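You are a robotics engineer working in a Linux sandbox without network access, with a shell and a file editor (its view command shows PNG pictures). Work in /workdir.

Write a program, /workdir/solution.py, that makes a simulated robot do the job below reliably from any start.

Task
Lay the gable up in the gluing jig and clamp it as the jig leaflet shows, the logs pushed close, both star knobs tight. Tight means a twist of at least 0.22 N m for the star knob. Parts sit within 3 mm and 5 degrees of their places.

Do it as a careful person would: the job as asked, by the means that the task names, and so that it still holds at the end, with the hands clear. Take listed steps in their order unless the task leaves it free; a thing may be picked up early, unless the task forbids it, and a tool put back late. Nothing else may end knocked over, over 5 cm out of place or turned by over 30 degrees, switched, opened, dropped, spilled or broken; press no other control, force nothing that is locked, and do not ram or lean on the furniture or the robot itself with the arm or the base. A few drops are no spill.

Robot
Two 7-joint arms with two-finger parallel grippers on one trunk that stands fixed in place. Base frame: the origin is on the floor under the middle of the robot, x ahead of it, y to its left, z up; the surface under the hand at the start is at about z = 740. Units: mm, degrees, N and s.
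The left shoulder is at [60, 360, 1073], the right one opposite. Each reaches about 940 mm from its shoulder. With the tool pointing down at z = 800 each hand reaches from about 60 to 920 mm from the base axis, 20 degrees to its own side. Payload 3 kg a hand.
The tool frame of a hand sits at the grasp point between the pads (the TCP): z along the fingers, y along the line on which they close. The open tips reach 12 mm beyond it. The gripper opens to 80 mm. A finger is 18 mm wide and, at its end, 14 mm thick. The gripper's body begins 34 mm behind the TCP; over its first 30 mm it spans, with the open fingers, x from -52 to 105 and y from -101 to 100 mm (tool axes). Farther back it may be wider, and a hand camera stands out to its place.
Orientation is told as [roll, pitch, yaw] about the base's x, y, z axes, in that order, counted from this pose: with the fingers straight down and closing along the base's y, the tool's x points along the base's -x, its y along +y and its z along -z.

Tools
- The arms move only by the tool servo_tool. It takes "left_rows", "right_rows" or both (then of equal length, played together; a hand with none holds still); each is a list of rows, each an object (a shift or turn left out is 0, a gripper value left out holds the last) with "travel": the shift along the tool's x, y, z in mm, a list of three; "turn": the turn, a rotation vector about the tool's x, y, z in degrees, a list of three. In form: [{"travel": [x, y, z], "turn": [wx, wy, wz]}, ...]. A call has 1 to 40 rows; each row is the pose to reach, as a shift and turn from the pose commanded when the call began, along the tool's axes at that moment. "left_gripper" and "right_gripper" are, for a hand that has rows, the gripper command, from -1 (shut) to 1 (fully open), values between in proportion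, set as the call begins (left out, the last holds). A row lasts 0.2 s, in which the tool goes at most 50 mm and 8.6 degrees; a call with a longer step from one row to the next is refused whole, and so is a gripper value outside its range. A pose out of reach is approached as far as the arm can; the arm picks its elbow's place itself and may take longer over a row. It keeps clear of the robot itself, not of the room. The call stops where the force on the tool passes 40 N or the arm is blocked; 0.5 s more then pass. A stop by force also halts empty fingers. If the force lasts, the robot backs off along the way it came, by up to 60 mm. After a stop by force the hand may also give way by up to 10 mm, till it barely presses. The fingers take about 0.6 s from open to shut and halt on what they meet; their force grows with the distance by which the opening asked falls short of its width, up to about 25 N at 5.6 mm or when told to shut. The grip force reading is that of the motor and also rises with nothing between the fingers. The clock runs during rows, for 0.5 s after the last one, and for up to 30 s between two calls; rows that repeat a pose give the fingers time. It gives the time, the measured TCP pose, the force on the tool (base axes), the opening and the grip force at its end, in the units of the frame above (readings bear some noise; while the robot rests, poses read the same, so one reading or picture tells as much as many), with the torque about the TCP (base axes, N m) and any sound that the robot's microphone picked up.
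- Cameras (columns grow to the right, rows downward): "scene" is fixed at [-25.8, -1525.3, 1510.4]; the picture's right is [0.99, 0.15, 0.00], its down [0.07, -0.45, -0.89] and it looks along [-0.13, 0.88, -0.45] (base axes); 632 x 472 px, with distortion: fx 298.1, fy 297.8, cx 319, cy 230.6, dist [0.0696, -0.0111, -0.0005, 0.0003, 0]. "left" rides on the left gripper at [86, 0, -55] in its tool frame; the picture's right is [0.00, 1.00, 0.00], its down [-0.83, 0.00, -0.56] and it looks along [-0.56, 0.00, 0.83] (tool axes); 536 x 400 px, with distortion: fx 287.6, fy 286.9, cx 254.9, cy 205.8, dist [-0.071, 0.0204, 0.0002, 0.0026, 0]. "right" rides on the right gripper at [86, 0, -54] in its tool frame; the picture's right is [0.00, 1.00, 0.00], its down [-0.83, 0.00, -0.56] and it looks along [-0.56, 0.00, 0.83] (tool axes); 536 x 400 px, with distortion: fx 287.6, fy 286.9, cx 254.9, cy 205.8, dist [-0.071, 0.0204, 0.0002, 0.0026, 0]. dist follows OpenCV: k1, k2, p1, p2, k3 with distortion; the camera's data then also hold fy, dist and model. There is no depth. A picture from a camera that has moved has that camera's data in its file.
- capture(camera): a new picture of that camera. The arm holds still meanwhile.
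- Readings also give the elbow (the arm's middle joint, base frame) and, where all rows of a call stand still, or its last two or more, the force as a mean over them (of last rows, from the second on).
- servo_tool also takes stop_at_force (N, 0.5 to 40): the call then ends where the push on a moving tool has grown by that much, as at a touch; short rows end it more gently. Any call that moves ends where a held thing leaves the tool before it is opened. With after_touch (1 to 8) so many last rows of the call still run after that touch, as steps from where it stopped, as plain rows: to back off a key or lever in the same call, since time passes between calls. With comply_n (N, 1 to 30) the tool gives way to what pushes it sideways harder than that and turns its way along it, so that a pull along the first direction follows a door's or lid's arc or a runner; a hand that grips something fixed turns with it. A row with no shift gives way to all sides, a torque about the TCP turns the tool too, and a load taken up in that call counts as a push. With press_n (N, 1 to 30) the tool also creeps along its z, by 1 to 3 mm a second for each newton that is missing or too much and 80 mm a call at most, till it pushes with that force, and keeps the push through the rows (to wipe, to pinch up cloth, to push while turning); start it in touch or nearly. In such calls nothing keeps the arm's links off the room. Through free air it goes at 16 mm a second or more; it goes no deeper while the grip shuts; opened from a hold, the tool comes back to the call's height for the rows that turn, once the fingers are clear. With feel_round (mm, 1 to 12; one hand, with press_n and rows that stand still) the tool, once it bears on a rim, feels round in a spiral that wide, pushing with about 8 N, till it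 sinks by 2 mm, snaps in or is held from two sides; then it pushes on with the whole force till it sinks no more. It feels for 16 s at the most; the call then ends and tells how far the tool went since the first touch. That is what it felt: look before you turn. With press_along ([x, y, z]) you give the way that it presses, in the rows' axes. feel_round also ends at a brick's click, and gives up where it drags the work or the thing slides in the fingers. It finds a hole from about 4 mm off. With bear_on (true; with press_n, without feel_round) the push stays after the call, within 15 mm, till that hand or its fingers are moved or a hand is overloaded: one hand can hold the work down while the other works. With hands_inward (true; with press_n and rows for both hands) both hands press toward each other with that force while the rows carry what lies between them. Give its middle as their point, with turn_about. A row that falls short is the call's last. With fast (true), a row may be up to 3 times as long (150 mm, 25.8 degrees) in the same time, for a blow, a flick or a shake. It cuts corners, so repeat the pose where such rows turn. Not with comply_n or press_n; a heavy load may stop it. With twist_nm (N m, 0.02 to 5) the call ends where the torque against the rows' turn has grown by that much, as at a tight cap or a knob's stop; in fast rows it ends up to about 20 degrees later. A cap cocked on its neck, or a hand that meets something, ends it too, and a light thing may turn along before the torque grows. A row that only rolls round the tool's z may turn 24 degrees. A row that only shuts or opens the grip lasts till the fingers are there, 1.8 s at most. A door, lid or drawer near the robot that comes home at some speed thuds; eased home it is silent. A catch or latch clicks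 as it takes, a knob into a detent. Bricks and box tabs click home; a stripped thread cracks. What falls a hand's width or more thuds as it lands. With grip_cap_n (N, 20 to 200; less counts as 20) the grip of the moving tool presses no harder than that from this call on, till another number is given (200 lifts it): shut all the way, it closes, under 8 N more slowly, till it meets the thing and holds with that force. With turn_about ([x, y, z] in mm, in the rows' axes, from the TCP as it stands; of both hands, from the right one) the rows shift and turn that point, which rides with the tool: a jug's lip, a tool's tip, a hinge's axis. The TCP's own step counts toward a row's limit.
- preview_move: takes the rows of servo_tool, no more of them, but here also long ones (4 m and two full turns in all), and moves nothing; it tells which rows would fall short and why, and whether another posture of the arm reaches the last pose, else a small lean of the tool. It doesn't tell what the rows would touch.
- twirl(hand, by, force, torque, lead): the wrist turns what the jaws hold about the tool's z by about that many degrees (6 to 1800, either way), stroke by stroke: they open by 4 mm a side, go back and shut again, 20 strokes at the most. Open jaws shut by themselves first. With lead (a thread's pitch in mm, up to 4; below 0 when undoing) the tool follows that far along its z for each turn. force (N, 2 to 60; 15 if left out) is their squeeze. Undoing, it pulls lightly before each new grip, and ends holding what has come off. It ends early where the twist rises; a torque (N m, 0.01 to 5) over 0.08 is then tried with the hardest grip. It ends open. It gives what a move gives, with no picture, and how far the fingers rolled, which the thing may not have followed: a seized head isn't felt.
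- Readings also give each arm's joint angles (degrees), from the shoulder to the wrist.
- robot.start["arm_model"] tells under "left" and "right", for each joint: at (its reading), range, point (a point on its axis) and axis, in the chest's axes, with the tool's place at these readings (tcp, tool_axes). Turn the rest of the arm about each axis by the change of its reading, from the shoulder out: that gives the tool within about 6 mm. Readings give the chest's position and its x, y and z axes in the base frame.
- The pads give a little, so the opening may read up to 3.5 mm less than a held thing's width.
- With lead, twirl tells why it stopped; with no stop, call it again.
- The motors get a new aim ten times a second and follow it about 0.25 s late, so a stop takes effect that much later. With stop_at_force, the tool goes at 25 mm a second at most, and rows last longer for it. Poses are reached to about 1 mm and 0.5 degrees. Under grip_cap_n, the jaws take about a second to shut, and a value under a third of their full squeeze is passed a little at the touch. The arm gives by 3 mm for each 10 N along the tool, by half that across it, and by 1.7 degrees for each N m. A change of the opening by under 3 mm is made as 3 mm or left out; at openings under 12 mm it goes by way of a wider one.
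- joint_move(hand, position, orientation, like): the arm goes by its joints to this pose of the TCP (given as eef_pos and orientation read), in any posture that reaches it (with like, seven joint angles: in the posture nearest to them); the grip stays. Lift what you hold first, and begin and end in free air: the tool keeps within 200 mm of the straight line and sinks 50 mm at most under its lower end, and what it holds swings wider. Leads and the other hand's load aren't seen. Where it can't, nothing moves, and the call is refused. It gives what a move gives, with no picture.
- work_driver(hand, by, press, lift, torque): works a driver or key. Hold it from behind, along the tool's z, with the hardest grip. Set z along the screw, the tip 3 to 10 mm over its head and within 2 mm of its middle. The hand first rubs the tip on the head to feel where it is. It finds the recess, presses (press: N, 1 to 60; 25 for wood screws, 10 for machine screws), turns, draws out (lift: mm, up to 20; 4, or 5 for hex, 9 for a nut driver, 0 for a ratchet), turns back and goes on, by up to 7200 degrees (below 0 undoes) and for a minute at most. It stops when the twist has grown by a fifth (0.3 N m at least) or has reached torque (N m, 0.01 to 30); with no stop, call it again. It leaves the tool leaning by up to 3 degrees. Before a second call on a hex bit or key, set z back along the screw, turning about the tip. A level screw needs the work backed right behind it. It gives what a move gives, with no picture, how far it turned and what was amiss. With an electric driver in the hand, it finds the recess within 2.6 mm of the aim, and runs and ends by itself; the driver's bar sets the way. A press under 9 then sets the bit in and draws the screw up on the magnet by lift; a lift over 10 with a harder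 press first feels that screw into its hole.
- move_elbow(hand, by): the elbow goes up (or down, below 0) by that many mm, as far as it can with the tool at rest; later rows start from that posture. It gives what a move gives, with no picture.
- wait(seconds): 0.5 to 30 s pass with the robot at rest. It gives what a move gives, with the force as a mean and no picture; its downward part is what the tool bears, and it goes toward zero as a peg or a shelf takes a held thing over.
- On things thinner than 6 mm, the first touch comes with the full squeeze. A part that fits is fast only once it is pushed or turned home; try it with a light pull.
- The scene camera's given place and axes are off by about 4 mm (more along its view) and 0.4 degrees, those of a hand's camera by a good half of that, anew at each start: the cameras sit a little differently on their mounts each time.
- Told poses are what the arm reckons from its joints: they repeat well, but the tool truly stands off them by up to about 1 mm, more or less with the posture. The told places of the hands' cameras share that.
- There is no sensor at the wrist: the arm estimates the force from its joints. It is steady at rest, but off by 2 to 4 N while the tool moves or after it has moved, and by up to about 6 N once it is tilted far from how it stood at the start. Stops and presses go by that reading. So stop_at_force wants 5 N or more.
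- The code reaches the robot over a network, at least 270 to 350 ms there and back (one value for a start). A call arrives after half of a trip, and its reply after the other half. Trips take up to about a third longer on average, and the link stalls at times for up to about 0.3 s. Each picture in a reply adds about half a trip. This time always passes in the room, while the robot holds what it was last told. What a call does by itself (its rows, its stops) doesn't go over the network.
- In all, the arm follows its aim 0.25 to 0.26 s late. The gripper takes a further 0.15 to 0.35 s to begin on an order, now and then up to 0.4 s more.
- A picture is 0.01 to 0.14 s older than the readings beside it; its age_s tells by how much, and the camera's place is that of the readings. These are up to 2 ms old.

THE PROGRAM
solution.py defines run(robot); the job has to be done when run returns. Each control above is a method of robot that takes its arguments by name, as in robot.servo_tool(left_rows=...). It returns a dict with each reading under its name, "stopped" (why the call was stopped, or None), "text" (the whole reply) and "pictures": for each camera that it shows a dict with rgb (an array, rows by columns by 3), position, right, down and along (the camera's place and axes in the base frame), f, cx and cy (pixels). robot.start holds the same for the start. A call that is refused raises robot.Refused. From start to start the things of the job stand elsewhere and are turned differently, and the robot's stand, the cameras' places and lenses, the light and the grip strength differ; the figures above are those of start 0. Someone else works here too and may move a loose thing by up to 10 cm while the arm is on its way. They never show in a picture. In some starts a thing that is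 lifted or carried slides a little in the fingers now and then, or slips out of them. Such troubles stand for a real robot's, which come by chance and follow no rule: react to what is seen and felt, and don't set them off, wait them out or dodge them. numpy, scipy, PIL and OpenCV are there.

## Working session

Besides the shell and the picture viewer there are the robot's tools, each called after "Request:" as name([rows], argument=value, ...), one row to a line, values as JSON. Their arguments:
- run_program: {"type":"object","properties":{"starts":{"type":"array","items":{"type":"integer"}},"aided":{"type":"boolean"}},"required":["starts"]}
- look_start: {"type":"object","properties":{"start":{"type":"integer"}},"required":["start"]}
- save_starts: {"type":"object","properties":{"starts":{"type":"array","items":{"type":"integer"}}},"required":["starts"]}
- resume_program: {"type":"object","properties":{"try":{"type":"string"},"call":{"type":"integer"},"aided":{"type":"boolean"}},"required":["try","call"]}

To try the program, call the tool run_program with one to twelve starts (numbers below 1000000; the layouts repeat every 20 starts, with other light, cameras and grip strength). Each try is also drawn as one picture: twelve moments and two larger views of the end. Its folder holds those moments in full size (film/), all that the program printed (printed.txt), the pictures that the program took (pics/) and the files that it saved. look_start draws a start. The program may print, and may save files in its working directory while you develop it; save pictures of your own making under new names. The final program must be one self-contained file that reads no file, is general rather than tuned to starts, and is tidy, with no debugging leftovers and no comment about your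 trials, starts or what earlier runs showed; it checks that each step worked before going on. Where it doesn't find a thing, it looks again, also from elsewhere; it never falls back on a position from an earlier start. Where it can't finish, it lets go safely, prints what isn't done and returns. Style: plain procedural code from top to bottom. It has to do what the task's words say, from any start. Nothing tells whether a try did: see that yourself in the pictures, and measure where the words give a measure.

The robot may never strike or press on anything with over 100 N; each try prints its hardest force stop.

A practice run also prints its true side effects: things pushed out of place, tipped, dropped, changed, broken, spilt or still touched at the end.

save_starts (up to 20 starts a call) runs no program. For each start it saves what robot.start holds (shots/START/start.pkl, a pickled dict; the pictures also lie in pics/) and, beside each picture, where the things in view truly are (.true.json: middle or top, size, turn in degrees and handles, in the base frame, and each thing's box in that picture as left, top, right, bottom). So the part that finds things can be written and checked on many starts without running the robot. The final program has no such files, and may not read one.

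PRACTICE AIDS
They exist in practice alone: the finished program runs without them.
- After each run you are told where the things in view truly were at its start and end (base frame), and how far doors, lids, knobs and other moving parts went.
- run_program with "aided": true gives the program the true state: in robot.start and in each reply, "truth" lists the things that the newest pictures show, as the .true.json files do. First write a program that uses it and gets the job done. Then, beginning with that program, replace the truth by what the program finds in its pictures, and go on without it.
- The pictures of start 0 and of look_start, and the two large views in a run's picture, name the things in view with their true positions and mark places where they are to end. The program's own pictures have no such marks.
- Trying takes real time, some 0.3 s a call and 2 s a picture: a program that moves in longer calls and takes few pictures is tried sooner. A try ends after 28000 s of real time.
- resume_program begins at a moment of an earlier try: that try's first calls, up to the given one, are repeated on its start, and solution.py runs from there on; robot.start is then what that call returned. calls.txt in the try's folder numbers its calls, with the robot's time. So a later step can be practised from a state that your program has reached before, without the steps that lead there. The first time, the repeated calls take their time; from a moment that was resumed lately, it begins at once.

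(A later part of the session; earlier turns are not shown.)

```bash
cd /workdir; cat src/30_fit.py src/40_find.py
```

```text
# ---------------------------------------------------------------- fitting shapes to pictures

def make_view(picture, hand, tool, opening):
    """A picture with all that is needed to compare shapes with it."""
    camera = np.eye(4)
    camera[:3, :3] = Rotation.from_matrix(np.array([picture[k] for k in ("right", "down", "along")]).T).as_matrix()
    camera[:3, 3] = picture["position"]
    raw = np.asarray(picture["rgb"], np.float32)
    image = cv2.GaussianBlur(raw, (0, 0), 0.8)
    slope = np.abs(cv2.Sobel(image, cv2.CV_32F, 1, 1, ksize=3)).mean(axis=2)
    back = inverse(tool)
    return {"hand": hand, "camera": camera, "tool": tool, "opening": opening, "image": image,
            "noise": 0.15 + 0.25 * float(np.median(slope)),
            "lens": (picture["f"], picture.get("fy", picture["f"]), picture["cx"], picture["cy"],
                     *picture.get("dist", (0, 0, 0, 0, 0))),
            "fingers": [convex(piece) @ back for piece in finger_corners(opening, 1.0)]}


def camera_of(view):
    """The camera's true pose: the told one, corrected for how it sits on its mount."""
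    return view["camera"] @ job.mount[view["hand"]]


def pixels(view, local):
    """Picture coordinates of points given in the camera's frame."""
    fx, fy, cx, cy, k1, k2, p1, p2, k3 = view["lens"]
    depth = np.maximum(local[..., 2], 1.0)
    x, y = np.clip(local[..., 0] / depth, -1.5, 1.5), np.clip(local[..., 1] / depth, -1.5, 1.5)
    r = x * x + y * y
    gain = 1 + r * (k1 + r * (k2 + r * k3))
    return np.stack([fx * (x * gain + 2 * p1 * x * y + p2 * (r + 2 * x * x)) + cx,
                     fy * (y * gain + p1 * (r + 2 * y * y) + 2 * p2 * x * y) + cy], axis=-1)


def project(view, points):
    return pixels(view, apply(inverse(camera_of(view)), points))


def in_picture(view, at, margin=3):
    height, width = view["image"].shape[:2]
    return np.all((at > margin) & (at < [width - 1 - margin, height - 1 - margin]), axis=-1)


def sample(image, at):
    at = at.astype(np.float32)
    return cv2.remap(image, at[..., 0], at[..., 1], cv2.INTER_LINEAR, borderMode=cv2.BORDER_REPLICATE)


def hidden_by(planes, points, eye):
    """Which points have the convex solid between them and the eye."""
    near = points @ planes[:, :3].T + planes[:, 3]
    far = planes[:, :3] @ eye + planes[:, 3]
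    crossing = near / np.where(np.abs(near - far) < 1e-9, 1e-9, near - far)
    enters = np.where(near > 0, np.where(far < near, crossing, 9.0), 0.0).max(axis=1)
    leaves = np.where((near <= 0) & (far > 0), crossing, 1.0).min(axis=1)
    return leaves - enters > 0.004


def solids_of(things):
    return [planes @ inverse(thing.pose) for thing in things for planes in SHAPES[thing.kind]["solids"]]


def visible_edges(view, kind, pose, others=()):
    """Indices of the shape's edge samples that this view can show."""
    shape = SHAPES[kind]
    eye = camera_of(view)[:3, 3]
    local_eye = apply(inverse(pose), eye)
    sight = local_eye - shape["points"]
    sight /= np.linalg.norm(sight, axis=1)[:, None]
    a, b = (shape["face_a"] * sight).sum(axis=1), (shape["face_b"] * sight).sum(axis=1)
    shown = np.where(shape["smooth"], a * b < 0, (a > 0.1) | (b > 0.1))
    points = apply(pose, shape["points"])
    index = np.flatnonzero(shown & in_picture(view, project(view, points)))
    if len(shape["solids"]) > 1:
        for owner, planes in enumerate(shape["solids"]):
            index = index[(shape["owner"][index] == owner) | ~hidden_by(planes, shape["points"][index], local_eye)]
    for planes in list(others) + view["fingers"]:
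        index = index[~hidden_by(planes, points[index], eye)]
    return index


def find_edges(view, at, normal, span):
    """How far along each normal the picture has its edge, and how sure that is (0 to 1)."""
    offsets = np.arange(-np.ceil(span) - 3, np.ceil(span) + 4)
    line = at[:, None] + offsets[None, :, None] * normal[:, None]
    tangent = (normal[:, ::-1] * [1, -1])[:, None]
    left, middle, right = (sample(view["image"], line + shift * tangent) for shift in (-1.3, 0, 1.3))
    profile = (left + middle + right) / 3
    slope = np.linalg.norm(profile[:, 2:] - profile[:, :-2], axis=2) / 2
    askew = np.linalg.norm(right - left, axis=2)[:, 1:-1] / 2.6
    before, peak, after = slope[:, 1:-3], slope[:, 2:-2], slope[:, 3:-1]
    floor = np.minimum(slope[:, :-4], slope[:, 4:])
    clear = np.maximum(peak - floor, 0) / (view["noise"] + 0.01 * profile[:, 3:-3].mean(axis=2))
    square = np.exp(-4 * (askew[:, 2:-2] / (peak + 1e-6)) ** 2)
    sure = (peak >= before) * (peak > after) * square * clear ** 2 / (clear ** 2 + 4)
    where = offsets[3:-3] + 0.5 * (before - after) / np.minimum(before - 2 * peak + after, -1e-6)
    best = np.argmax(sure * np.log(2 + clear) * np.exp(-np.minimum((where / span) ** 2, 50)), axis=1)
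    rows = np.arange(len(at))
    return np.clip(where[rows, best], -span - 1, span + 1), sure[rows, best]


def edge_terms(view, kind, pose, index, span):
    """Misses of the edge samples, their sureness, and their change with a step of the camera."""
    shape = SHAPES[kind]
    to_camera = inverse(camera_of(view)) @ pose
    local = apply(to_camera, shape["points"][index])
    moved = pixels(view, local + 0.1 * np.r_[np.zeros((1, 3)), np.eye(3)][:, None])
    change = np.moveaxis(moved[1:] - moved[0], 0, 2) * 10
    tangent = np.einsum("nij,nj->ni", change, shape["tangents"][index] @ to_camera[:3, :3].T)
    normal = tangent[:, ::-1] * [1, -1] / (np.linalg.norm(tangent, axis=1)[:, None] + 1e-9)
    miss, sure = find_edges(view, moved[0], normal, span)
    pull = np.einsum("ni,nij->nj", normal, change)
    return miss, sure, local, pull, to_camera


def fit(views, kind, start, slack, others=(), spans=(6, 6, 4, 4, 2.5, 2.5, 1.5), axes=None, mount_slack=None):
    """Fit a shape's pose to the edges in the views, searching so many pixels (spans) in turn.

    slack is how far the pose may plausibly be from start, along and about the given axes
    (the base's if none). With mount_slack the camera's seat on its mount is fitted as well."""
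    hand = views[0]["hand"]
    pivot = np.eye(4) if axes is None else axes.copy()
    pivot[:3, 3] = start[:3, 3]
    prior = 1 / np.r_[slack, np.full(6, 1e-6) if mount_slack is None else mount_slack] ** 2
    total, pose, mount = np.zeros(12), start, job.mount[hand]
    for count, span in enumerate(spans):
        if count % 2 == 0:
            shown = [visible_edges(view, kind, pose, others) for view in views]
        matrix, vector = np.diag(prior), -prior * total
        for view, index in zip(views, shown):
            if len(index) < 8:
                continue
            miss, sure, local, pull, to_camera = edge_terms(view, kind, pose, index, span)
            turn = camera_of(view)[:3, :3].T @ pivot[:3, :3]
            lever = np.radians(np.cross(local - to_camera[:3, 3], pull))
            rows = np.c_[pull @ turn, lever @ turn, -pull, -np.radians(np.cross(local, pull))]
            weight = sure / (1 + (2.5 * miss / span) ** 2) ** 2
            matrix += rows.T @ (rows * weight[:, None])
            vector += rows.T @ (weight * miss)
        total += np.linalg.solve(matrix, vector)
        pose = pivot @ stepped(total[:6]) @ inverse(pivot) @ start
        if mount_slack is not None:
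            job.mount[hand] = mount @ stepped(total[6:])
    return pose


def support(views, kind, pose, others=(), whole=False):
    """The share of a shape's edges that the views bear out; with whole, its weakest side counts too."""
    shape = SHAPES[kind]
    seen, expected = np.zeros((2, len(shape["points"])))
    for view in views:
        index = visible_edges(view, kind, pose, others)
        if len(index) >= 8:
            miss, sure = edge_terms(view, kind, pose, index, 1.5)[:2]
            seen[index] += sure * np.exp(-0.5 * (miss / 0.9) ** 2) * shape["weight"][index]
            expected[index] += shape["weight"][index]
    share = seen.sum() / max(expected.sum(), 25)
    if whole and (not shape["round"] or abs(pose[2, 2]) < 0.6):
        if shape["round"]:
            crosswise, lengthwise = shape["tangents"][:, 2] > 0.9, np.cross(pose[2, :3], [0, 0, 1])
        else:
            crosswise, lengthwise = np.abs(shape["tangents"][:, 0]) < 0.9, [1, 0, 0]
        groups = [~crosswise] + [crosswise & (side * shape["points"] @ lengthwise > 0) for side in (-1, 1)]
        share = np.sqrt(share * min(seen[group].sum() / max(expected[group].sum(), 4) for group in groups))
    return share


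def best_fit(views, kind, starts, slack, others=(), whole=False, **options):
    """The best of the fits from several starting poses, as a thing with a kind, pose and score."""
    poses = [fit(views, kind, start, slack, others, **options) for start in starts]
    scores = [support(views, kind, pose, others, whole) for pose in poses]
    return SimpleNamespace(kind=kind, pose=poses[np.argmax(scores)], score=max(scores), views=views)
# ---------------------------------------------------------------- finding things

def grid(step):
    """The x and y of a map of the work area: x grows along its rows, y down its columns."""
    return np.meshgrid(np.arange(MAP_X[0], MAP_X[1], step), np.arange(MAP_Y[0], MAP_Y[1], step))


def height_map(things, margin=0):
    """The height of the table and the things on it, mm by mm, with each widened by margin."""
    heights = np.full(grid(1.0)[0].shape, job.table_z, np.float32)
    pieces = [apply(thing.pose, piece) for thing in things for piece in SHAPES[thing.kind]["pieces"]]
    for corners in sorted(pieces, key=lambda piece: piece[:, 2].max()):
        hull = cv2.convexHull(np.round((corners[:, :2] - [MAP_X[0], MAP_Y[0]]) * 16).astype(np.int32))
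        cv2.fillConvexPoly(heights, hull, float(corners[:, 2].max()), shift=4)
    return cv2.dilate(heights, cv2.getStructuringElement(cv2.MORPH_ELLIPSE, (2 * margin + 1,) * 2))


def map_cells(points):
    """The rows and the columns of points in a height map."""
    return tuple(np.round(np.clip(points[:, axis], low, high - 1) - low).astype(int)
                 for axis, (low, high) in ((1, MAP_Y), (0, MAP_X)))


def height_at(heights, points):
    return heights[map_cells(points)]


def placed_things():
    return [SimpleNamespace(kind=STEPS[step][0], pose=job.jig @ place) for step, place in job.placed.items()]


def all_things(but=None):
    things = [SimpleNamespace(kind="jig", pose=job.jig)] + list(job.boards.values()) + job.pegs
    return things + placed_things() + [part for part in job.loose if part is not but]


def top_view(view, height, depth=MAP_X, left_out=()):
    """The slopes (x + iy) of the picture's log colours as laid on a level plane, and where it shows that."""
    x, y = grid(2.0)
    at = project(view, np.dstack([x, y, np.full_like(x, height)]))
    free = np.ones(view["image"].shape[:2], np.uint8)
    for piece in [apply(view["tool"], piece) for piece in finger_corners(view["opening"], 1.0)] + list(left_out):
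        cv2.fillConvexPoly(free, cv2.convexHull(project(view, piece).astype(np.int32)), 0)
    colours = cv2.GaussianBlur(sample(np.log(view["image"] + 4), at), (0, 0), 1.0)
    shown = in_picture(view, at, 5) & (cv2.erode(sample(free, at), np.ones((5, 5))) > 0)
    slopes = np.gradient(colours, axis=1) + 1j * np.gradient(colours, axis=0)
    return slopes, shown & (x > depth[0]) & (x < depth[1])


def outline_stamp(outline, yaw, radius):
    """The slopes round a turned outline on the map, with its ends as strong as its sides."""
    half = int(radius / 2) + 6
    area = np.zeros((2 * half + 1, 2 * half + 1), np.uint8)
    corners = outline @ frame(angles=(0, 0, yaw))[:2, :2].T / 2 + half
    cv2.fillPoly(area, [np.round(corners * 16).astype(np.int32)], 255, shift=4)
    area, turn = cv2.GaussianBlur(area.astype(np.float32), (0, 0), 1.2), np.exp(1j * np.radians(yaw))
    slopes = (np.gradient(area, axis=1) + 1j * np.gradient(area, axis=0)) / turn
    return (slopes.real / np.abs(slopes.real).sum() + 1j * slopes.imag / np.abs(slopes.imag).sum()) * turn / 2


def outline_matches(kind, on_its_side, signed, unsigned):
    """How well a kind's outline, lying flat or on its side, matches the edges all over the map, yaw by yaw.

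    The round parts glint, so their rims and holes are also sought among edges of any colour and sign."""
    def match(edges, stamp):
        return sum(cv2.filter2D(np.float32(half(edges)), -1, np.float32(half(stamp)), borderType=cv2.BORDER_CONSTANT)
                   for half in (np.real, np.imag))

    outline = SHAPES[kind]["outline"]
    radius = np.linalg.norm(outline, axis=1).max()
    if on_its_side:
        outline = rectangle(outline[:, 0].min(), outline[:, 0].max(), -8, 8)
    elif SHAPES[kind]["round"]:
        rim, hole = (outline_stamp(circle(size), 0, radius) for size in (radius, 4.5))
        both = sum(share * stamp ** 2 / (np.abs(stamp) + 1e-9) for share, stamp in ((0.67, rim), (0.33, hole)))
        yield np.maximum(match(signed, rim), match(unsigned, both)), 0
        return
    for yaw in np.arange(0, 360 if kind in LOGS and not on_its_side else 180, 360 / radius):
        yield match(signed, outline_stamp(outline, yaw, radius)), yaw


def spot(top_views, kind, count, allowed=True, on_its_side=False):
    """The likeliest places [x, y, yaw] of a thing's outline in the top views, where the map allows it."""
    seen = sum(shown.astype(np.float32) for _, shown in top_views)
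    left, top, width, height = cv2.boundingRect((seen > 0).astype(np.uint8))
    box = np.s_[top:top + height, left:left + width]
    if not np.any((seen > 0) & allowed):
        return []
    signed = unsigned = 0
    for slopes, shown in top_views:
        share, own = shown[box] / np.maximum(seen[box], 1), slopes[box] @ np.float32(CONTRAST[kind])
        signed = signed + share * own / np.sqrt(np.abs(own) ** 2 + 0.003)
        unsigned = unsigned + share * (slopes[box] ** 2).sum(axis=2) / ((np.abs(slopes[box]) ** 2).sum(axis=2) + 0.006)
    best, best_yaw = np.zeros((2, height, width), np.float32)
    for match, yaw in outline_matches(kind, on_its_side, signed, unsigned):
        best_yaw[match > best] = yaw
        best = np.maximum(best, match)
    best *= ((seen > 0) & allowed)[box]
    x, y = (values[box] for values in grid(2.0))
    places = []
    while len(places) < count and best.max() > 0.25:
        peak = np.unravel_index(np.argmax(best), best.shape)
        places.append((x[peak], y[peak], best_yaw[peak]))
        best[np.hypot(x - x[peak], y - y[peak]) < 22] = 0
    return places


def attitudes(kind, yaw, by_a_step):
    """How a part may lie: flat, and otherwise. Only by a step can it lean."""
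    turns = [frame(angles=(0, 0, turn)) for turn in {"bar": (0, 180), "knob": (0, 30)}.get(kind, (0,))]
    if SHAPES[kind]["round"]:
        tilts = {"spacer": [90], "knob": [37, 90, 180], "washer": []}[kind] + [22] * by_a_step
        tipped = [(0, tilt, yaw + way) for tilt in tilts for way in range(0, 360, 360 if tilt == 180 else 45)]
    else:
        tipped = [(roll, 0, yaw) for roll in [-90, 90] + [-30, 0, 30] * by_a_step]
    return ([frame(angles=(0, 0, yaw)) @ turn for turn in turns],
            [frame(angles=angles) @ turn for angles in tipped for turn in turns])


def settled(kind, pose, heights):
    """The pose in which a log or bar comes to rest, sinking and sloping along its length."""
    across, poses = np.cross([0, 0, 1], pose[:3, 0]), []
    for slope in range(-21, 22, 3):
        sloped = pose.copy()
        sloped[:3, :3] = stepped(np.r_[0, 0, 0, slope * across])[:3, :3] @ pose[:3, :3]
        points = apply(sloped, SHAPES[kind]["points"])
        sloped[2, 3] += np.percentile(height_at(heights, points) - points[:, 2], 99)
        poses.append(sloped)
    return min(poses, key=lambda sloped: sloped[2, 3])


def identify(views, kind, x, y, yaw, heights):
    """The pose in which a part near x, y best explains the views."""
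    def standing(turned, level):
        return frame((x, y, level - apply(turned, shape["corners"])[:, 2].min())) @ turned

    shape = SHAPES[kind]
    under = height_at(heights, apply(frame((x, y, 0), (0, 0, yaw)), shape["points"] * [1.05, 1.3, 1]))
    by_a_step = int(np.ptp(under) > 3)
    levels = set(np.percentile(under, (0, 50, 85, 100), method="nearest"))
    levels |= {level + PEG_HEIGHT for level in levels if kind == "washer"}
    flat, tipped = attitudes(kind, yaw, by_a_step)
    guesses = [(standing(turned, level), [5, 5, 0.7, 0.4, 0.4, 8]) for turned in flat for level in levels]
    for turned in tipped:
        start = standing(turned, np.mean(under))
        guesses.append((start, [5, 5, 4, 12, 12, 12] if by_a_step else [5, 5, 0.7, 1, 1, 12]))
        if by_a_step and not shape["round"]:
            guesses.append((settled(kind, start, heights), [5, 5, 4, 12, 12, 12]))
    parts = []
    for start, slack in guesses:
        part = best_fit(views, kind, [start], slack, whole=True, spans=(8, 8, 5, 4, 2.5, 2.5, 1.5))
        part.score *= resting_well(part, heights) * (1.0 if slack[3] < 1 else 0.9 if tilt_of(part.pose) < 55 else 0.85)
        parts.append(part)
    return max(parts, key=lambda part: part.score)


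def resting_well(part, heights):
    """1 for a part that lies on what is under it; less as it sinks into that or floats."""
    points = apply(part.pose, SHAPES[part.kind]["points"])
    gaps = points[:, 2] - height_at(heights, points)
    floats = gaps.min() - (PEG_HEIGHT + 3) * (part.kind == "washer")
    return np.exp(-(max(-np.percentile(gaps, 10) - 3, floats - 3, 0) / 4) ** 2)


def identify_again(views, part):
    """Try all the ways a part may lie once more, now centred on it."""
    heights = height_map(all_things(but=part))
    again = identify(views, part.kind, *part.pose[:2, 3], yaw_of(part.pose), heights)
    same = best_fit(views, part.kind, [part.pose], slack_of(part), whole=True)
    same.score *= 0.9 * resting_well(same, heights)
    return max(again, same, key=lambda part: part.score)


def slack_of(part):
    """How far a closer look may shift and turn a part that has been found."""
    return [3, 3, 0.7, 0.3, 0.3, 4] if tilt_of(part.pose) < 2 else [3, 3, 3, 6, 6, 6]


def tint(views, kind, pose, inset):
    """The log of red over blue where the views show a thing, a little inside its edges."""
    colours = [np.ones((1, 3))]
    for view in views:
        points = SHAPES[kind]["points"][visible_edges(view, kind, pose)] * inset
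        if len(points):
            colours.append(sample(view["image"], project(view, apply(pose, points))[None])[0])
    red, _, blue = np.log(np.vstack(colours) + 4).T
    return np.median(red - blue)


def likeness(views, kind, pose):
    """1 where the views show the right colour for a part at this pose, less where they do not."""
    off = tint(views, kind, pose, 0.7) - job.jig_tint[views[0]["hand"]] - TINT[kind]
    return np.exp(-(max(abs(off) - 0.3, 0) / 0.25) ** 2)


def candidates(views, tops, kind):
    """Where a part may be: flat or on its side, on the table or a board or on top of something higher."""
    around = height_map(all_things(), 20)[::2, ::2]
    parts = height_map(job.loose + placed_things(), 2)[::2, ::2]
    tried = []
    for on_its_side in (False,) if kind == "washer" else (False, True):
        for level, top_views in tops.items():
            count = 5 if on_its_side or level > min(tops) else 11
            for x, y, yaw in spot(top_views, kind, count, (around > level - 23) & (parts < level - 9), on_its_side):
                is_new = all(np.abs(np.subtract(other, (x, y, yaw))).max() > 4 for other in tried)
                if is_new and likeness(views, kind, frame((x, y, level - 7), (0, 0, yaw))) > 0.3:
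                    tried.append((x, y, yaw))
                    yield x, y, yaw


def is_clear(part):
    return part.score > FOUND[part.kind] + 0.1


def count_missing(kind):
    return sum(name == kind for name, _ in STEPS[len(job.placed):]) - sum(part.kind == kind for part in job.loose)


def parts_seen(views, tops, kind):
    """What may be the missing parts of a kind in the views, with their scores."""
    heights, missing = height_map(all_things()), count_missing(kind)
    parts = []
    for x, y, yaw in candidates(views, tops, kind):
        part = identify(views, kind, x, y, yaw, heights)
        if part.score > 0.6 * FOUND[kind]:
            part = identify_again(views, part)
            in_a_leaflet = intrusion(part.pose[None, :3, 3]) > 0
            part.score *= likeness(views, kind, part.pose) * 0.85 ** times_doubted(part) * 0.55 ** in_a_leaflet
            parts = [other for other in parts if distance(other, part) > 12 or other.score > part.score]
            if part.score > FOUND[kind] and all(distance(other, part) > 12 for other in parts):
                parts.append(part)
        if sum(part.score > FOUND[kind] + 0.2 for part in parts) >= missing:
            break
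    return parts


def note_parts(parts):
    """Add parts to the loose ones, best first, as far as they are missing and there is room for them."""
    for part in sorted(parts, key=lambda part: FOUND[part.kind] - part.score):
        if count_missing(part.kind) > 0 and resting_well(part, height_map(all_things())) > 0.2:
            job.loose.append(part)


def find_parts(views, kinds):
    """Add the loose parts of these kinds that the views show to those that are known; clear ones come first."""
    fittings = [apply(job.jig, piece) for piece in SHAPES["jig"]["pieces"][1:] + [JIG_LABEL]]
    depth = job.jig[0, 3] + np.array([-270, 195])
    tops = {level: [top_view(view, level, depth, fittings) for view in views]
            for level in job.table_z + np.array([21, 35, 49])}
    unclear = [part for part in job.loose if not is_clear(part)]
    job.loose = [part for part in job.loose if is_clear(part)]
    for kind in kinds:
        parts = parts_seen(views, tops, kind) if count_missing(kind) else []
        note_parts(part for part in parts if is_clear(part))
        unclear += [part for part in parts if not is_clear(part)]
    note_parts(unclear)


def distance(thing, other):
    return np.linalg.norm(thing.pose[:3, 3] - other.pose[:3, 3])


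def times_doubted(part):
    """How often a closer look has failed to show such a part at this place."""
    return sum(other.kind == part.kind and distance(other, part) < 6 for other in job.doubted)


def find_board(views, side):
    """Note the board on that side of the jig, if the views show it."""
    tops = [top_view(view, job.table_z + BOARD_HEIGHT) for view in views]
    starts = [frame((x, y, job.table_z + BOARD_HEIGHT), (0, 0, yaw + turn))
              for x, y, yaw in spot(tops, "board", 1) for turn in (0, 90)]
    if starts:
        board = best_fit(views, "board", starts, [5, 5, 0.5, 0.1, 0.1, 3])
        if board.score > 0.25:
            job.boards[side] = board


def find_open_table(views):
    """Note where along the row of leaflets the views show only the bare, blue table."""
    ys = np.arange(*MAP_Y)
    points = np.c_[np.full_like(ys, job.bench[0] + LEAFLET_X + 40), ys, np.full_like(ys, job.table_z)]
    for view in views:
        at = project(view, points)
        red, _, blue = np.log(sample(view["image"], at[None])[0] + 4).T
        bare = in_picture(view, at) & (red - blue < job.jig_tint[view["hand"]] - 0.8)
        job.no_leaflet |= np.convolve(bare, np.ones(41), "same") > 40
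```

```bash
cd /workdir; cat src/50_plan.py src/60_move.py
```

```text
# ---------------------------------------------------------------- planning

def shoulder_of(hand):
    return SHOULDER * [1, SIDE[hand], 1]


def stretch(hand, tool):
    """How far the arm has to stretch for a tool pose; its last joint sits 88 mm off the tool's axis."""
    wrist = apply(tool, WRIST_PLACE) - shoulder_of(hand)
    along = wrist @ tool[:3, 2]
    return np.hypot(along, np.linalg.norm(wrist - along * tool[:3, 2]) - 88)


def strain(hand, tool):
    """The aim that gives a tool pose, and how awkward that is for the arm (infinite if out of reach)."""
    x, y, _ = tool[:3, 3] - shoulder_of(hand)
    bearing = np.degrees(np.arctan2(y, x))
    middle = bearing - 45 * SIDE[hand]
    aim = aim_of(tool, middle)
    length = stretch(hand, tool)
    from_other_arm = np.linalg.norm((apply(tool, WRIST_PLACE) - shoulder_of(hand) * [1, -1, 1])[:2])
    if not NEAREST < length < FARTHEST or from_other_arm < 200:
        return aim, np.inf
    near_a_limit = max(length - FARTHEST + 15, NEAREST + 20 - length, 235 - from_other_arm, 0)
    return aim, (0.004 * abs(aim[5] - bearing) + 0.12 * max(abs(aim[5] - middle) - 145, 0) + 0.02 * abs(bearing)
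                 + 0.1 * near_a_limit + 0.03 * tilt_of(tool @ FINGERS_DOWN))


def within_reach(hand, aim):
    """The aim, drawn toward the shoulder as far as needed."""
    aim = np.array(aim, float)
    while stretch(hand, tool_frame(aim)) > FARTHEST - 10:
        aim[:2] += 0.02 * (shoulder_of(hand)[:2] - aim[:2])
    return aim


def eased(hand, aim):
    """The aim, with the hand leant away from the shoulder as far as the elbow needs."""
    axis = np.cross([0, 0, 1], aim[:3] - shoulder_of(hand))
    lean = Rotation.from_rotvec(axis / np.linalg.norm(axis) * 0.5, degrees=True).as_matrix()
    tool = tool_frame(aim)
    while stretch(hand, tool) < NEAREST and tool[2, 2] < -0.5:
        tool[:3, :3] = lean @ tool[:3, :3]
    return aim_of(tool, aim[5])


def camera_aim(hand, place, pitch):
    """The aim that puts the hand's camera at a place, looking forward and down."""
    aim = np.r_[0, 0, 0, 0, pitch, 0.0]
    aim[:3] = place - apply(tool_frame(aim), CAMERA_PLACE)
    return within_reach(hand, aim)


def hand_points(opening):
    """Points on the undersides of the fingers, the gripper's body, its camera and the wrist."""
    def patch(x0, x1, y0, y1, z, step):
        xs, ys = (np.linspace(a, b, int(np.ceil((b - a) / step)) + 1) for a, b in ((x0, x1), (y0, y1)))
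        return [[x, y, z] for x in xs for y in ys]

    inner = opening / 2
    finger = (patch(-9, 9, inner, inner + FINGER_THICKNESS, 12, 3.5) + patch(-9, 9, inner + 15, inner + 15, 2, 6)
              + patch(-10, 10, inner + 17, inner + 17, -6, 5) + patch(-11, 11, inner + 22, inner + 27, -18, 6))
    body = (patch(-21, 21, -103, 103, -31, 7) + patch(-54, -25, -21, 21, -40, 7) + patch(70, 110, -46, 46, -44, 8)
            + patch(-62, 62, -62, 62, -110, 62) + patch(-75, 75, -75, 75, -220, 75))
    return np.vstack([finger, np.array(finger) * [1, -1, 1], body])


def rise_needed(heights, points):
    return max(float(np.max(height_at(heights, points) + 1.0 - points[:, 2])), 0.0)


def intrusion(points):
    """How far points reach into the room behind the jig where the leaflets lean back."""
    beyond = points[:, 0] - 0.72 * (points[:, 2] - job.table_z) - job.bench[0] - LEAFLET_X
    return float(np.max(beyond * ~job.no_leaflet[map_cells(points)[0]], initial=0))


def on_edge(kind, pose):
    return not SHAPES[kind]["round"] and abs(pose[2, 1]) > 0.8


def tipping_way(pose):
    """The level direction in which a log on its edge must fall to turn its short side away from the robot."""
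    return np.sign(pose[2, 1] * pose[0, 2]) * pose[:3, 2] * [1, 1, 0]


def grips(part):
    """Ways to take a part: tool poses, each with the line that the pads are to cover and a cost."""
    shape = SHAPES[part.kind]
    foot, top = shape["span"]
    pose = part.pose @ frame((0, 0, (foot + top) / 2))
    width, half = np.ptp(shape["outline"][:, 1]), (top - foot) / 2
    if on_edge(part.kind, pose):
        pose, width, half = pose @ frame(angles=(-90 * np.sign(pose[2, 1]), 0, 0)), 2 * half, width / 2
    leaning = tilt_of(pose) > 5
    pitches = (0, 12, -12, 24, -24) + tuple(range(-180, 180, 12) if leaning else ())
    for rank, offset in enumerate(GRIP_AT[part.kind]):
        line = apply(pose, np.linspace([offset, 0, -half], [offset, 0, half], 15))
        for spin in range(0, 360, 15 if shape["round"] else 180):
            for pitch in set(pitches):
                for roll in (0,) if shape["round"] else (0, -5, 5, -10, 10, -15, 15):
                    tool = pose @ frame((offset, 0, 0), (roll, pitch, spin)) @ frame((0, 0, 8)) @ FINGERS_DOWN
                    askew, stays_tipped = abs(roll) + min(abs(pitch), 30), max(pitch - 28, -50 - pitch, 0)
                    if tool[2, 2] < -0.6:
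                        yield tool, line, width, 0.7 * rank + 0.1 * askew + 0.3 * stays_tipped


def held_pose(kind, tool, pose):
    """A part's pose in the tool frame once the pads have centred it and squared it up."""
    held = inverse(tool) @ pose
    held[1, 3] = 0.0
    if SHAPES[kind]["round"]:
        across = np.array([0.0, 1.0, 0.0]) - held[1, 2] * held[:3, 2]
    else:
        across = held[:3, 1 + np.argmax(np.abs(held[1, 1:3]))]
    across = across * np.sign(across[1]) / np.linalg.norm(across)
    held[:3, :3] = Rotation.align_vectors([[0, 1, 0]], [across])[0].as_matrix() @ held[:3, :3]
    return held


def plan_placing(hand, kind, held, place, heights):
    """The best aim for holding a part at its place, and its cost (infinite if there is none)."""
    best = None, np.inf
    if kind == "knob" and held[2, 2] > -np.cos(np.radians(5)):
        return best
    points = hand_points(np.ptp(SHAPES[kind]["outline"][:, 1]) + 7)
    may_drop = 7 if kind == "washer" else 2
    for spin in range(0, 360, 15) if SHAPES[kind]["round"] else [0]:
        tool = place @ frame(angles=(0, 0, spin)) @ inverse(held)
        aim, cost = strain(hand, tool)
        cost += 0.6 * intrusion(apply(tool, points))
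        if cost < best[1] and tool[2, 2] < -0.75 and rise_needed(heights, apply(tool, points)) < may_drop:
            best = aim, cost
    return best


def apart(tool, other):
    """How much two poses of the hand differ, at its grasp point, camera or wrist."""
    marks = [np.zeros(3), CAMERA_PLACE, WRIST_PLACE]
    return np.linalg.norm(apply(tool, marks) - apply(other, marks), axis=1).max()


def plan_grasp(part, step, hands=tuple(SIDE)):
    """The best way to take a part, counting how it can then be put in its place; None if there is none."""
    others = all_things(but=part)
    rooms = [(7.0, height_map(others, 4), 0.0), (2.5, height_map(others, 1), 2.5)]
    options = []
    for ideal, line, width, cost in grips(part):
        for gap, heights, cramped in rooms:
            points = apply(ideal, hand_points(width + 2 * gap))
            tool = frame((0, 0, rise_needed(heights, points))) @ ideal
            x, _, z = apply(inverse(tool), line).T
            covered = np.mean((np.abs(x) < 8.5) & (z > -5.5) & (z < 12))
            for hand in hands if covered > 0.05 and intrusion(points) < 6 + 8 * job.drags else ():
                aim, awkward = strain(hand, tool)
                total = cost + cramped + awkward + 25 * max(0.7 - covered, 0) + 0.6 * intrusion(points)
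                total += sum(max(6 - apart(tool, failed.tool) / 20, 0)
                             for failed in job.failed_grasps if failed.hand == hand)
                options.append(SimpleNamespace(hand=hand, aim=aim, tool=tool, width=width, opening=width + 2 * gap,
                                               shallow=covered < 0.35, cost=total))
    best, heights = None, height_map(others, 1)
    for option in sorted(options, key=lambda option: option.cost):
        if option.cost >= (np.inf if best is None else best.cost):
            break
        held = held_pose(part.kind, option.tool, part.pose)
        option.cost += min(plan_placing(option.hand, part.kind, held, set_down_pose(step), heights)[1], 14)
        if best is None or option.cost < best.cost:
            best = option
    return best


def plan_drag(part):
    """For a hemmed-in part: a hand, its aim on the part's top, and the shift that brings it into the open."""
    others = all_things(but=part)
    heights, surroundings = height_map(others, 0), height_map(others, 20)
    points = apply(part.pose, SHAPES[part.kind]["points"])
    foot, top = points[:, 2].min(), points[:, 2].max()

    def hindrance(shift):
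        blocked = np.mean([height_at(heights, points + share * shift) > foot + 3 for share in (0.3, 0.6, 1)])
        off_the_table = part.pose[0, 3] + shift[0] < job.bench[0] - 30 and shift[0] < 0
        crowded = np.mean(height_at(surroundings, points + shift) > foot + 3)
        return 5 * blocked + crowded + off_the_table + intrusion(points + shift + [70, 0, 0]) / 15

    shift = min(np.c_[circle(30.0), np.zeros(24)], key=hindrance)
    options = []
    for hand in SIDE:
        for turn in range(0, 360, 30):
            tool = tool_frame(np.r_[part.pose[:2, 3] + 0.1 * shift[:2], top + 12, 0, 0, yaw_of(part.pose) + turn])
            aim, cost = strain(hand, tool)
            room = apply(tool, hand_points(0))
            options.append((cost + rise_needed(heights, room) + intrusion(room) + (turn % 180 != 90), hand, aim))
    cost, hand, aim = min(options, key=lambda option: option[0])
    if cost == np.inf:
        raise Mishap(f"the {part.kind} is out of reach")
    return hand, aim, shift


def set_down_pose(step):
    """Where a step's part is let go: a log short of its place, to leave room for the finger."""
    kind, place = STEPS[step]
    return job.jig @ frame((-23 * (kind in LOGS), 0, 0)) @ place


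def plan_setting_aside(hand, kind, held):
    """The aim that stands a held part as upright as can be on the bench, between the boards."""
    heights = height_map(all_things(), 10)
    shape, options = SHAPES[kind], []
    points = hand_points(np.ptp(shape["outline"][:, 1]) + 20)
    for y in (0, -40, 40, -80, 80, -120, 120):
        for yaw in (0, 90, -90) if shape["round"] else (90, -90):
            for pitch in range(-30, 54, 3):
                tool = tool_frame([0, 0, 0, 0, pitch, yaw])
                pose = tool @ held
                corners = apply(pose, shape["corners"]) - [*pose[:2, 3], 0]
                shift = frame(job.bench + [-8 - pose[0, 3], y - pose[1, 3], -corners[:, 2].min()])
                drop = max(rise_needed(heights, apply(shift @ tool, points)),
                           rise_needed(heights, apply(shift @ pose, shape["points"])) - 1)
                aim, cost = strain(hand, frame((0, 0, drop)) @ shift @ tool)
                slant = tilt_of(pose) if shape["round"] else np.degrees(np.arcsin(abs(pose[2, 0])))
                astray = max(np.abs(corners[:, 1] + y).max() - 150, 0)
                options.append((cost + 0.2 * slant + drop + astray + 0.01 * abs(y), aim))
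    return min(options, key=lambda option: option[0])[1]
# ---------------------------------------------------------------- moving and looking

def told_aim(hand):
    """The hand's pose as read, with the yaw counted on through the wrist's whole range."""
    aim = np.r_[job.reply[f"{hand}_eef_pos"], job.reply[f"{hand}_orientation"]].astype(float)
    joints = job.reply[f"{hand}_joint angles"]
    near = (joints[6] - joints[0] - joints[2]) * SIDE[hand]
    aim[5] = near + wrap(aim[5] - near)
    return aim


def opening_of(hand):
    return job.reply[f"{hand}_gripper_width"]


def raised(aim, by):
    return np.asarray(aim, float) + [0, 0, by, 0, 0, 0]


def play(hand, aims, opening=None, **options):
    """Send one call of rows through the aims, and tell whether it was stopped."""
    back = inverse(tool_frame(job.aim[hand]))
    steps = [back @ tool_frame(aim) for aim in aims]
    options[f"{hand}_rows"] = [{"travel": step[:3, 3].tolist(),
                                "turn": Rotation.from_matrix(step[:3, :3]).as_rotvec(degrees=True).tolist()}
                               for step in steps]
    if opening is not None:
        options[f"{hand}_gripper"] = float(np.clip(opening / 40 - 1, -1, 1))
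    job.reply = job.robot.servo_tool(**options)
    error = told_aim(hand) - aims[-1]
    ran_freely = not job.reply["stopped"] and "press_n" not in options
    job.aim[hand] = aims[-1] + 0.2 * error if ran_freely and np.abs(error).max() < 2.5 else told_aim(hand)
    if job.held and opening is None and opening_of(hand) < job.held.width - 5:
        kind, job.held = job.held.kind, None
        raise Mishap(f"the {kind} slipped out of the fingers")
    if ran_freely and np.abs(error).max() > 5:
        raise Shortfall(f"the {hand} arm did not get there")
    return bool(job.reply["stopped"])


def rows_between(start, goal, pace, turn):
    """How many rows a move takes, with so much shift and turn in each."""
    roll, pitch, yaw = np.abs(goal - start)[3:]
    return int(np.ceil(max(np.linalg.norm((goal - start)[:3]) / pace, np.hypot(roll + yaw, pitch) / turn, 1)))


def glide(hand, *goals, opening=None, pace=45.0):
    """Move through free air, easing into and out of each goal."""
    aims, here = [job.aim[hand]], job.aim[hand]
    for goal in goals:
        if np.abs(goal - here).max() > 0.05 or len(aims) == 1:
            shares = np.r_[0.5, np.ones(rows_between(here, goal, pace, 7.5) - 1), 0.5]
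            for share in np.cumsum(shares) / shares.sum():
                aim = eased(hand, here + (goal - here) * share)
                aims += list(np.linspace(aims[-1], aim, rows_between(aims[-1], aim, 48, 8) + 1)[1:])
        here = goal
    for first in range(1, len(aims), 40):
        if play(hand, aims[first:first + 40], opening if first == 1 else None):
            raise Mishap(f"the {hand} hand was stopped on its way: {job.reply['stopped'][:90]}")


def creep(hand, *goals, pace=2.0):
    """Move slowly through the goals till something is touched, and tell whether it was."""
    aims, here = [], job.aim[hand]
    for goal in goals:
        aims += list(np.linspace(here, goal, rows_between(here, goal, pace, 2) + 1)[1:])
        here = goal
    return any(play(hand, aims[first:first + 40], stop_at_force=TOUCH_FORCE) for first in range(0, len(aims), 40))


def set_jaws(hand, opening):
    play(hand, [job.aim[hand]], opening)


def travel(hand, goal, opening=None):
    """Rise clear of everything, cross over, turning well away from the leaflets, and come down."""
    level = TRAVEL_Z
    for aim in (job.aim[hand], goal) if job.held else ():
        corners = apply(tool_frame(aim) @ job.held.pose, SHAPES[job.held.kind]["corners"])
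        level = max(level, aim[2] - corners[:, 2].min() + job.table_z + 88)
    ends = [np.r_[aim[:2], max(aim[2], level), aim[3:]] for aim in (job.aim[hand], goal)]
    if abs(ends[0][5] - ends[1][5]) > 15:
        ends[1:1] = [np.r_[min(aim[0], job.bench[0] + 235 + 0.7 * (aim[2] - TRAVEL_Z)), aim[1:]] for aim in ends]
    glide(hand, *ends, goal, opening=opening)


def parking_aim(hand):
    return np.array([380.0, 760.0 * SIDE[hand], 1100.0, 0, 0, 20.0 * SIDE[hand]])


def park(hand):
    travel(hand, parking_aim(hand), 80)


def unwind(hand):
    """Lift the hand high, and bring an arm that has run into a limit back to its first posture."""
    parked = parking_aim(hand)
    with suppress(Shortfall):
        glide(hand, within_reach(hand, raised(job.aim[hand], parked[2] - job.aim[hand][2])))
    if job.aim[hand][2] > TRAVEL_Z + 60:
        job.reply = job.robot.joint_move(hand=hand, position=parked[:3].tolist(), orientation=parked[3:].tolist(),
                                         like=list(job.robot.start[f"{hand}_joint angles"]))
        job.aim[hand] = told_aim(hand)


def use(hand):
    """Make room for this hand by parking the other one."""
    if job.hand not in (None, hand):
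        park(job.hand)
    job.hand = hand


def look(hand):
    picture = job.robot.capture(camera=hand)["pictures"][hand]
    return make_view(picture, hand, tool_frame(told_aim(hand)), opening_of(hand))


def look_from(hand, aim):
    with suppress(Shortfall):
        travel(hand, within_reach(hand, aim), 80)
    return look(hand)
```

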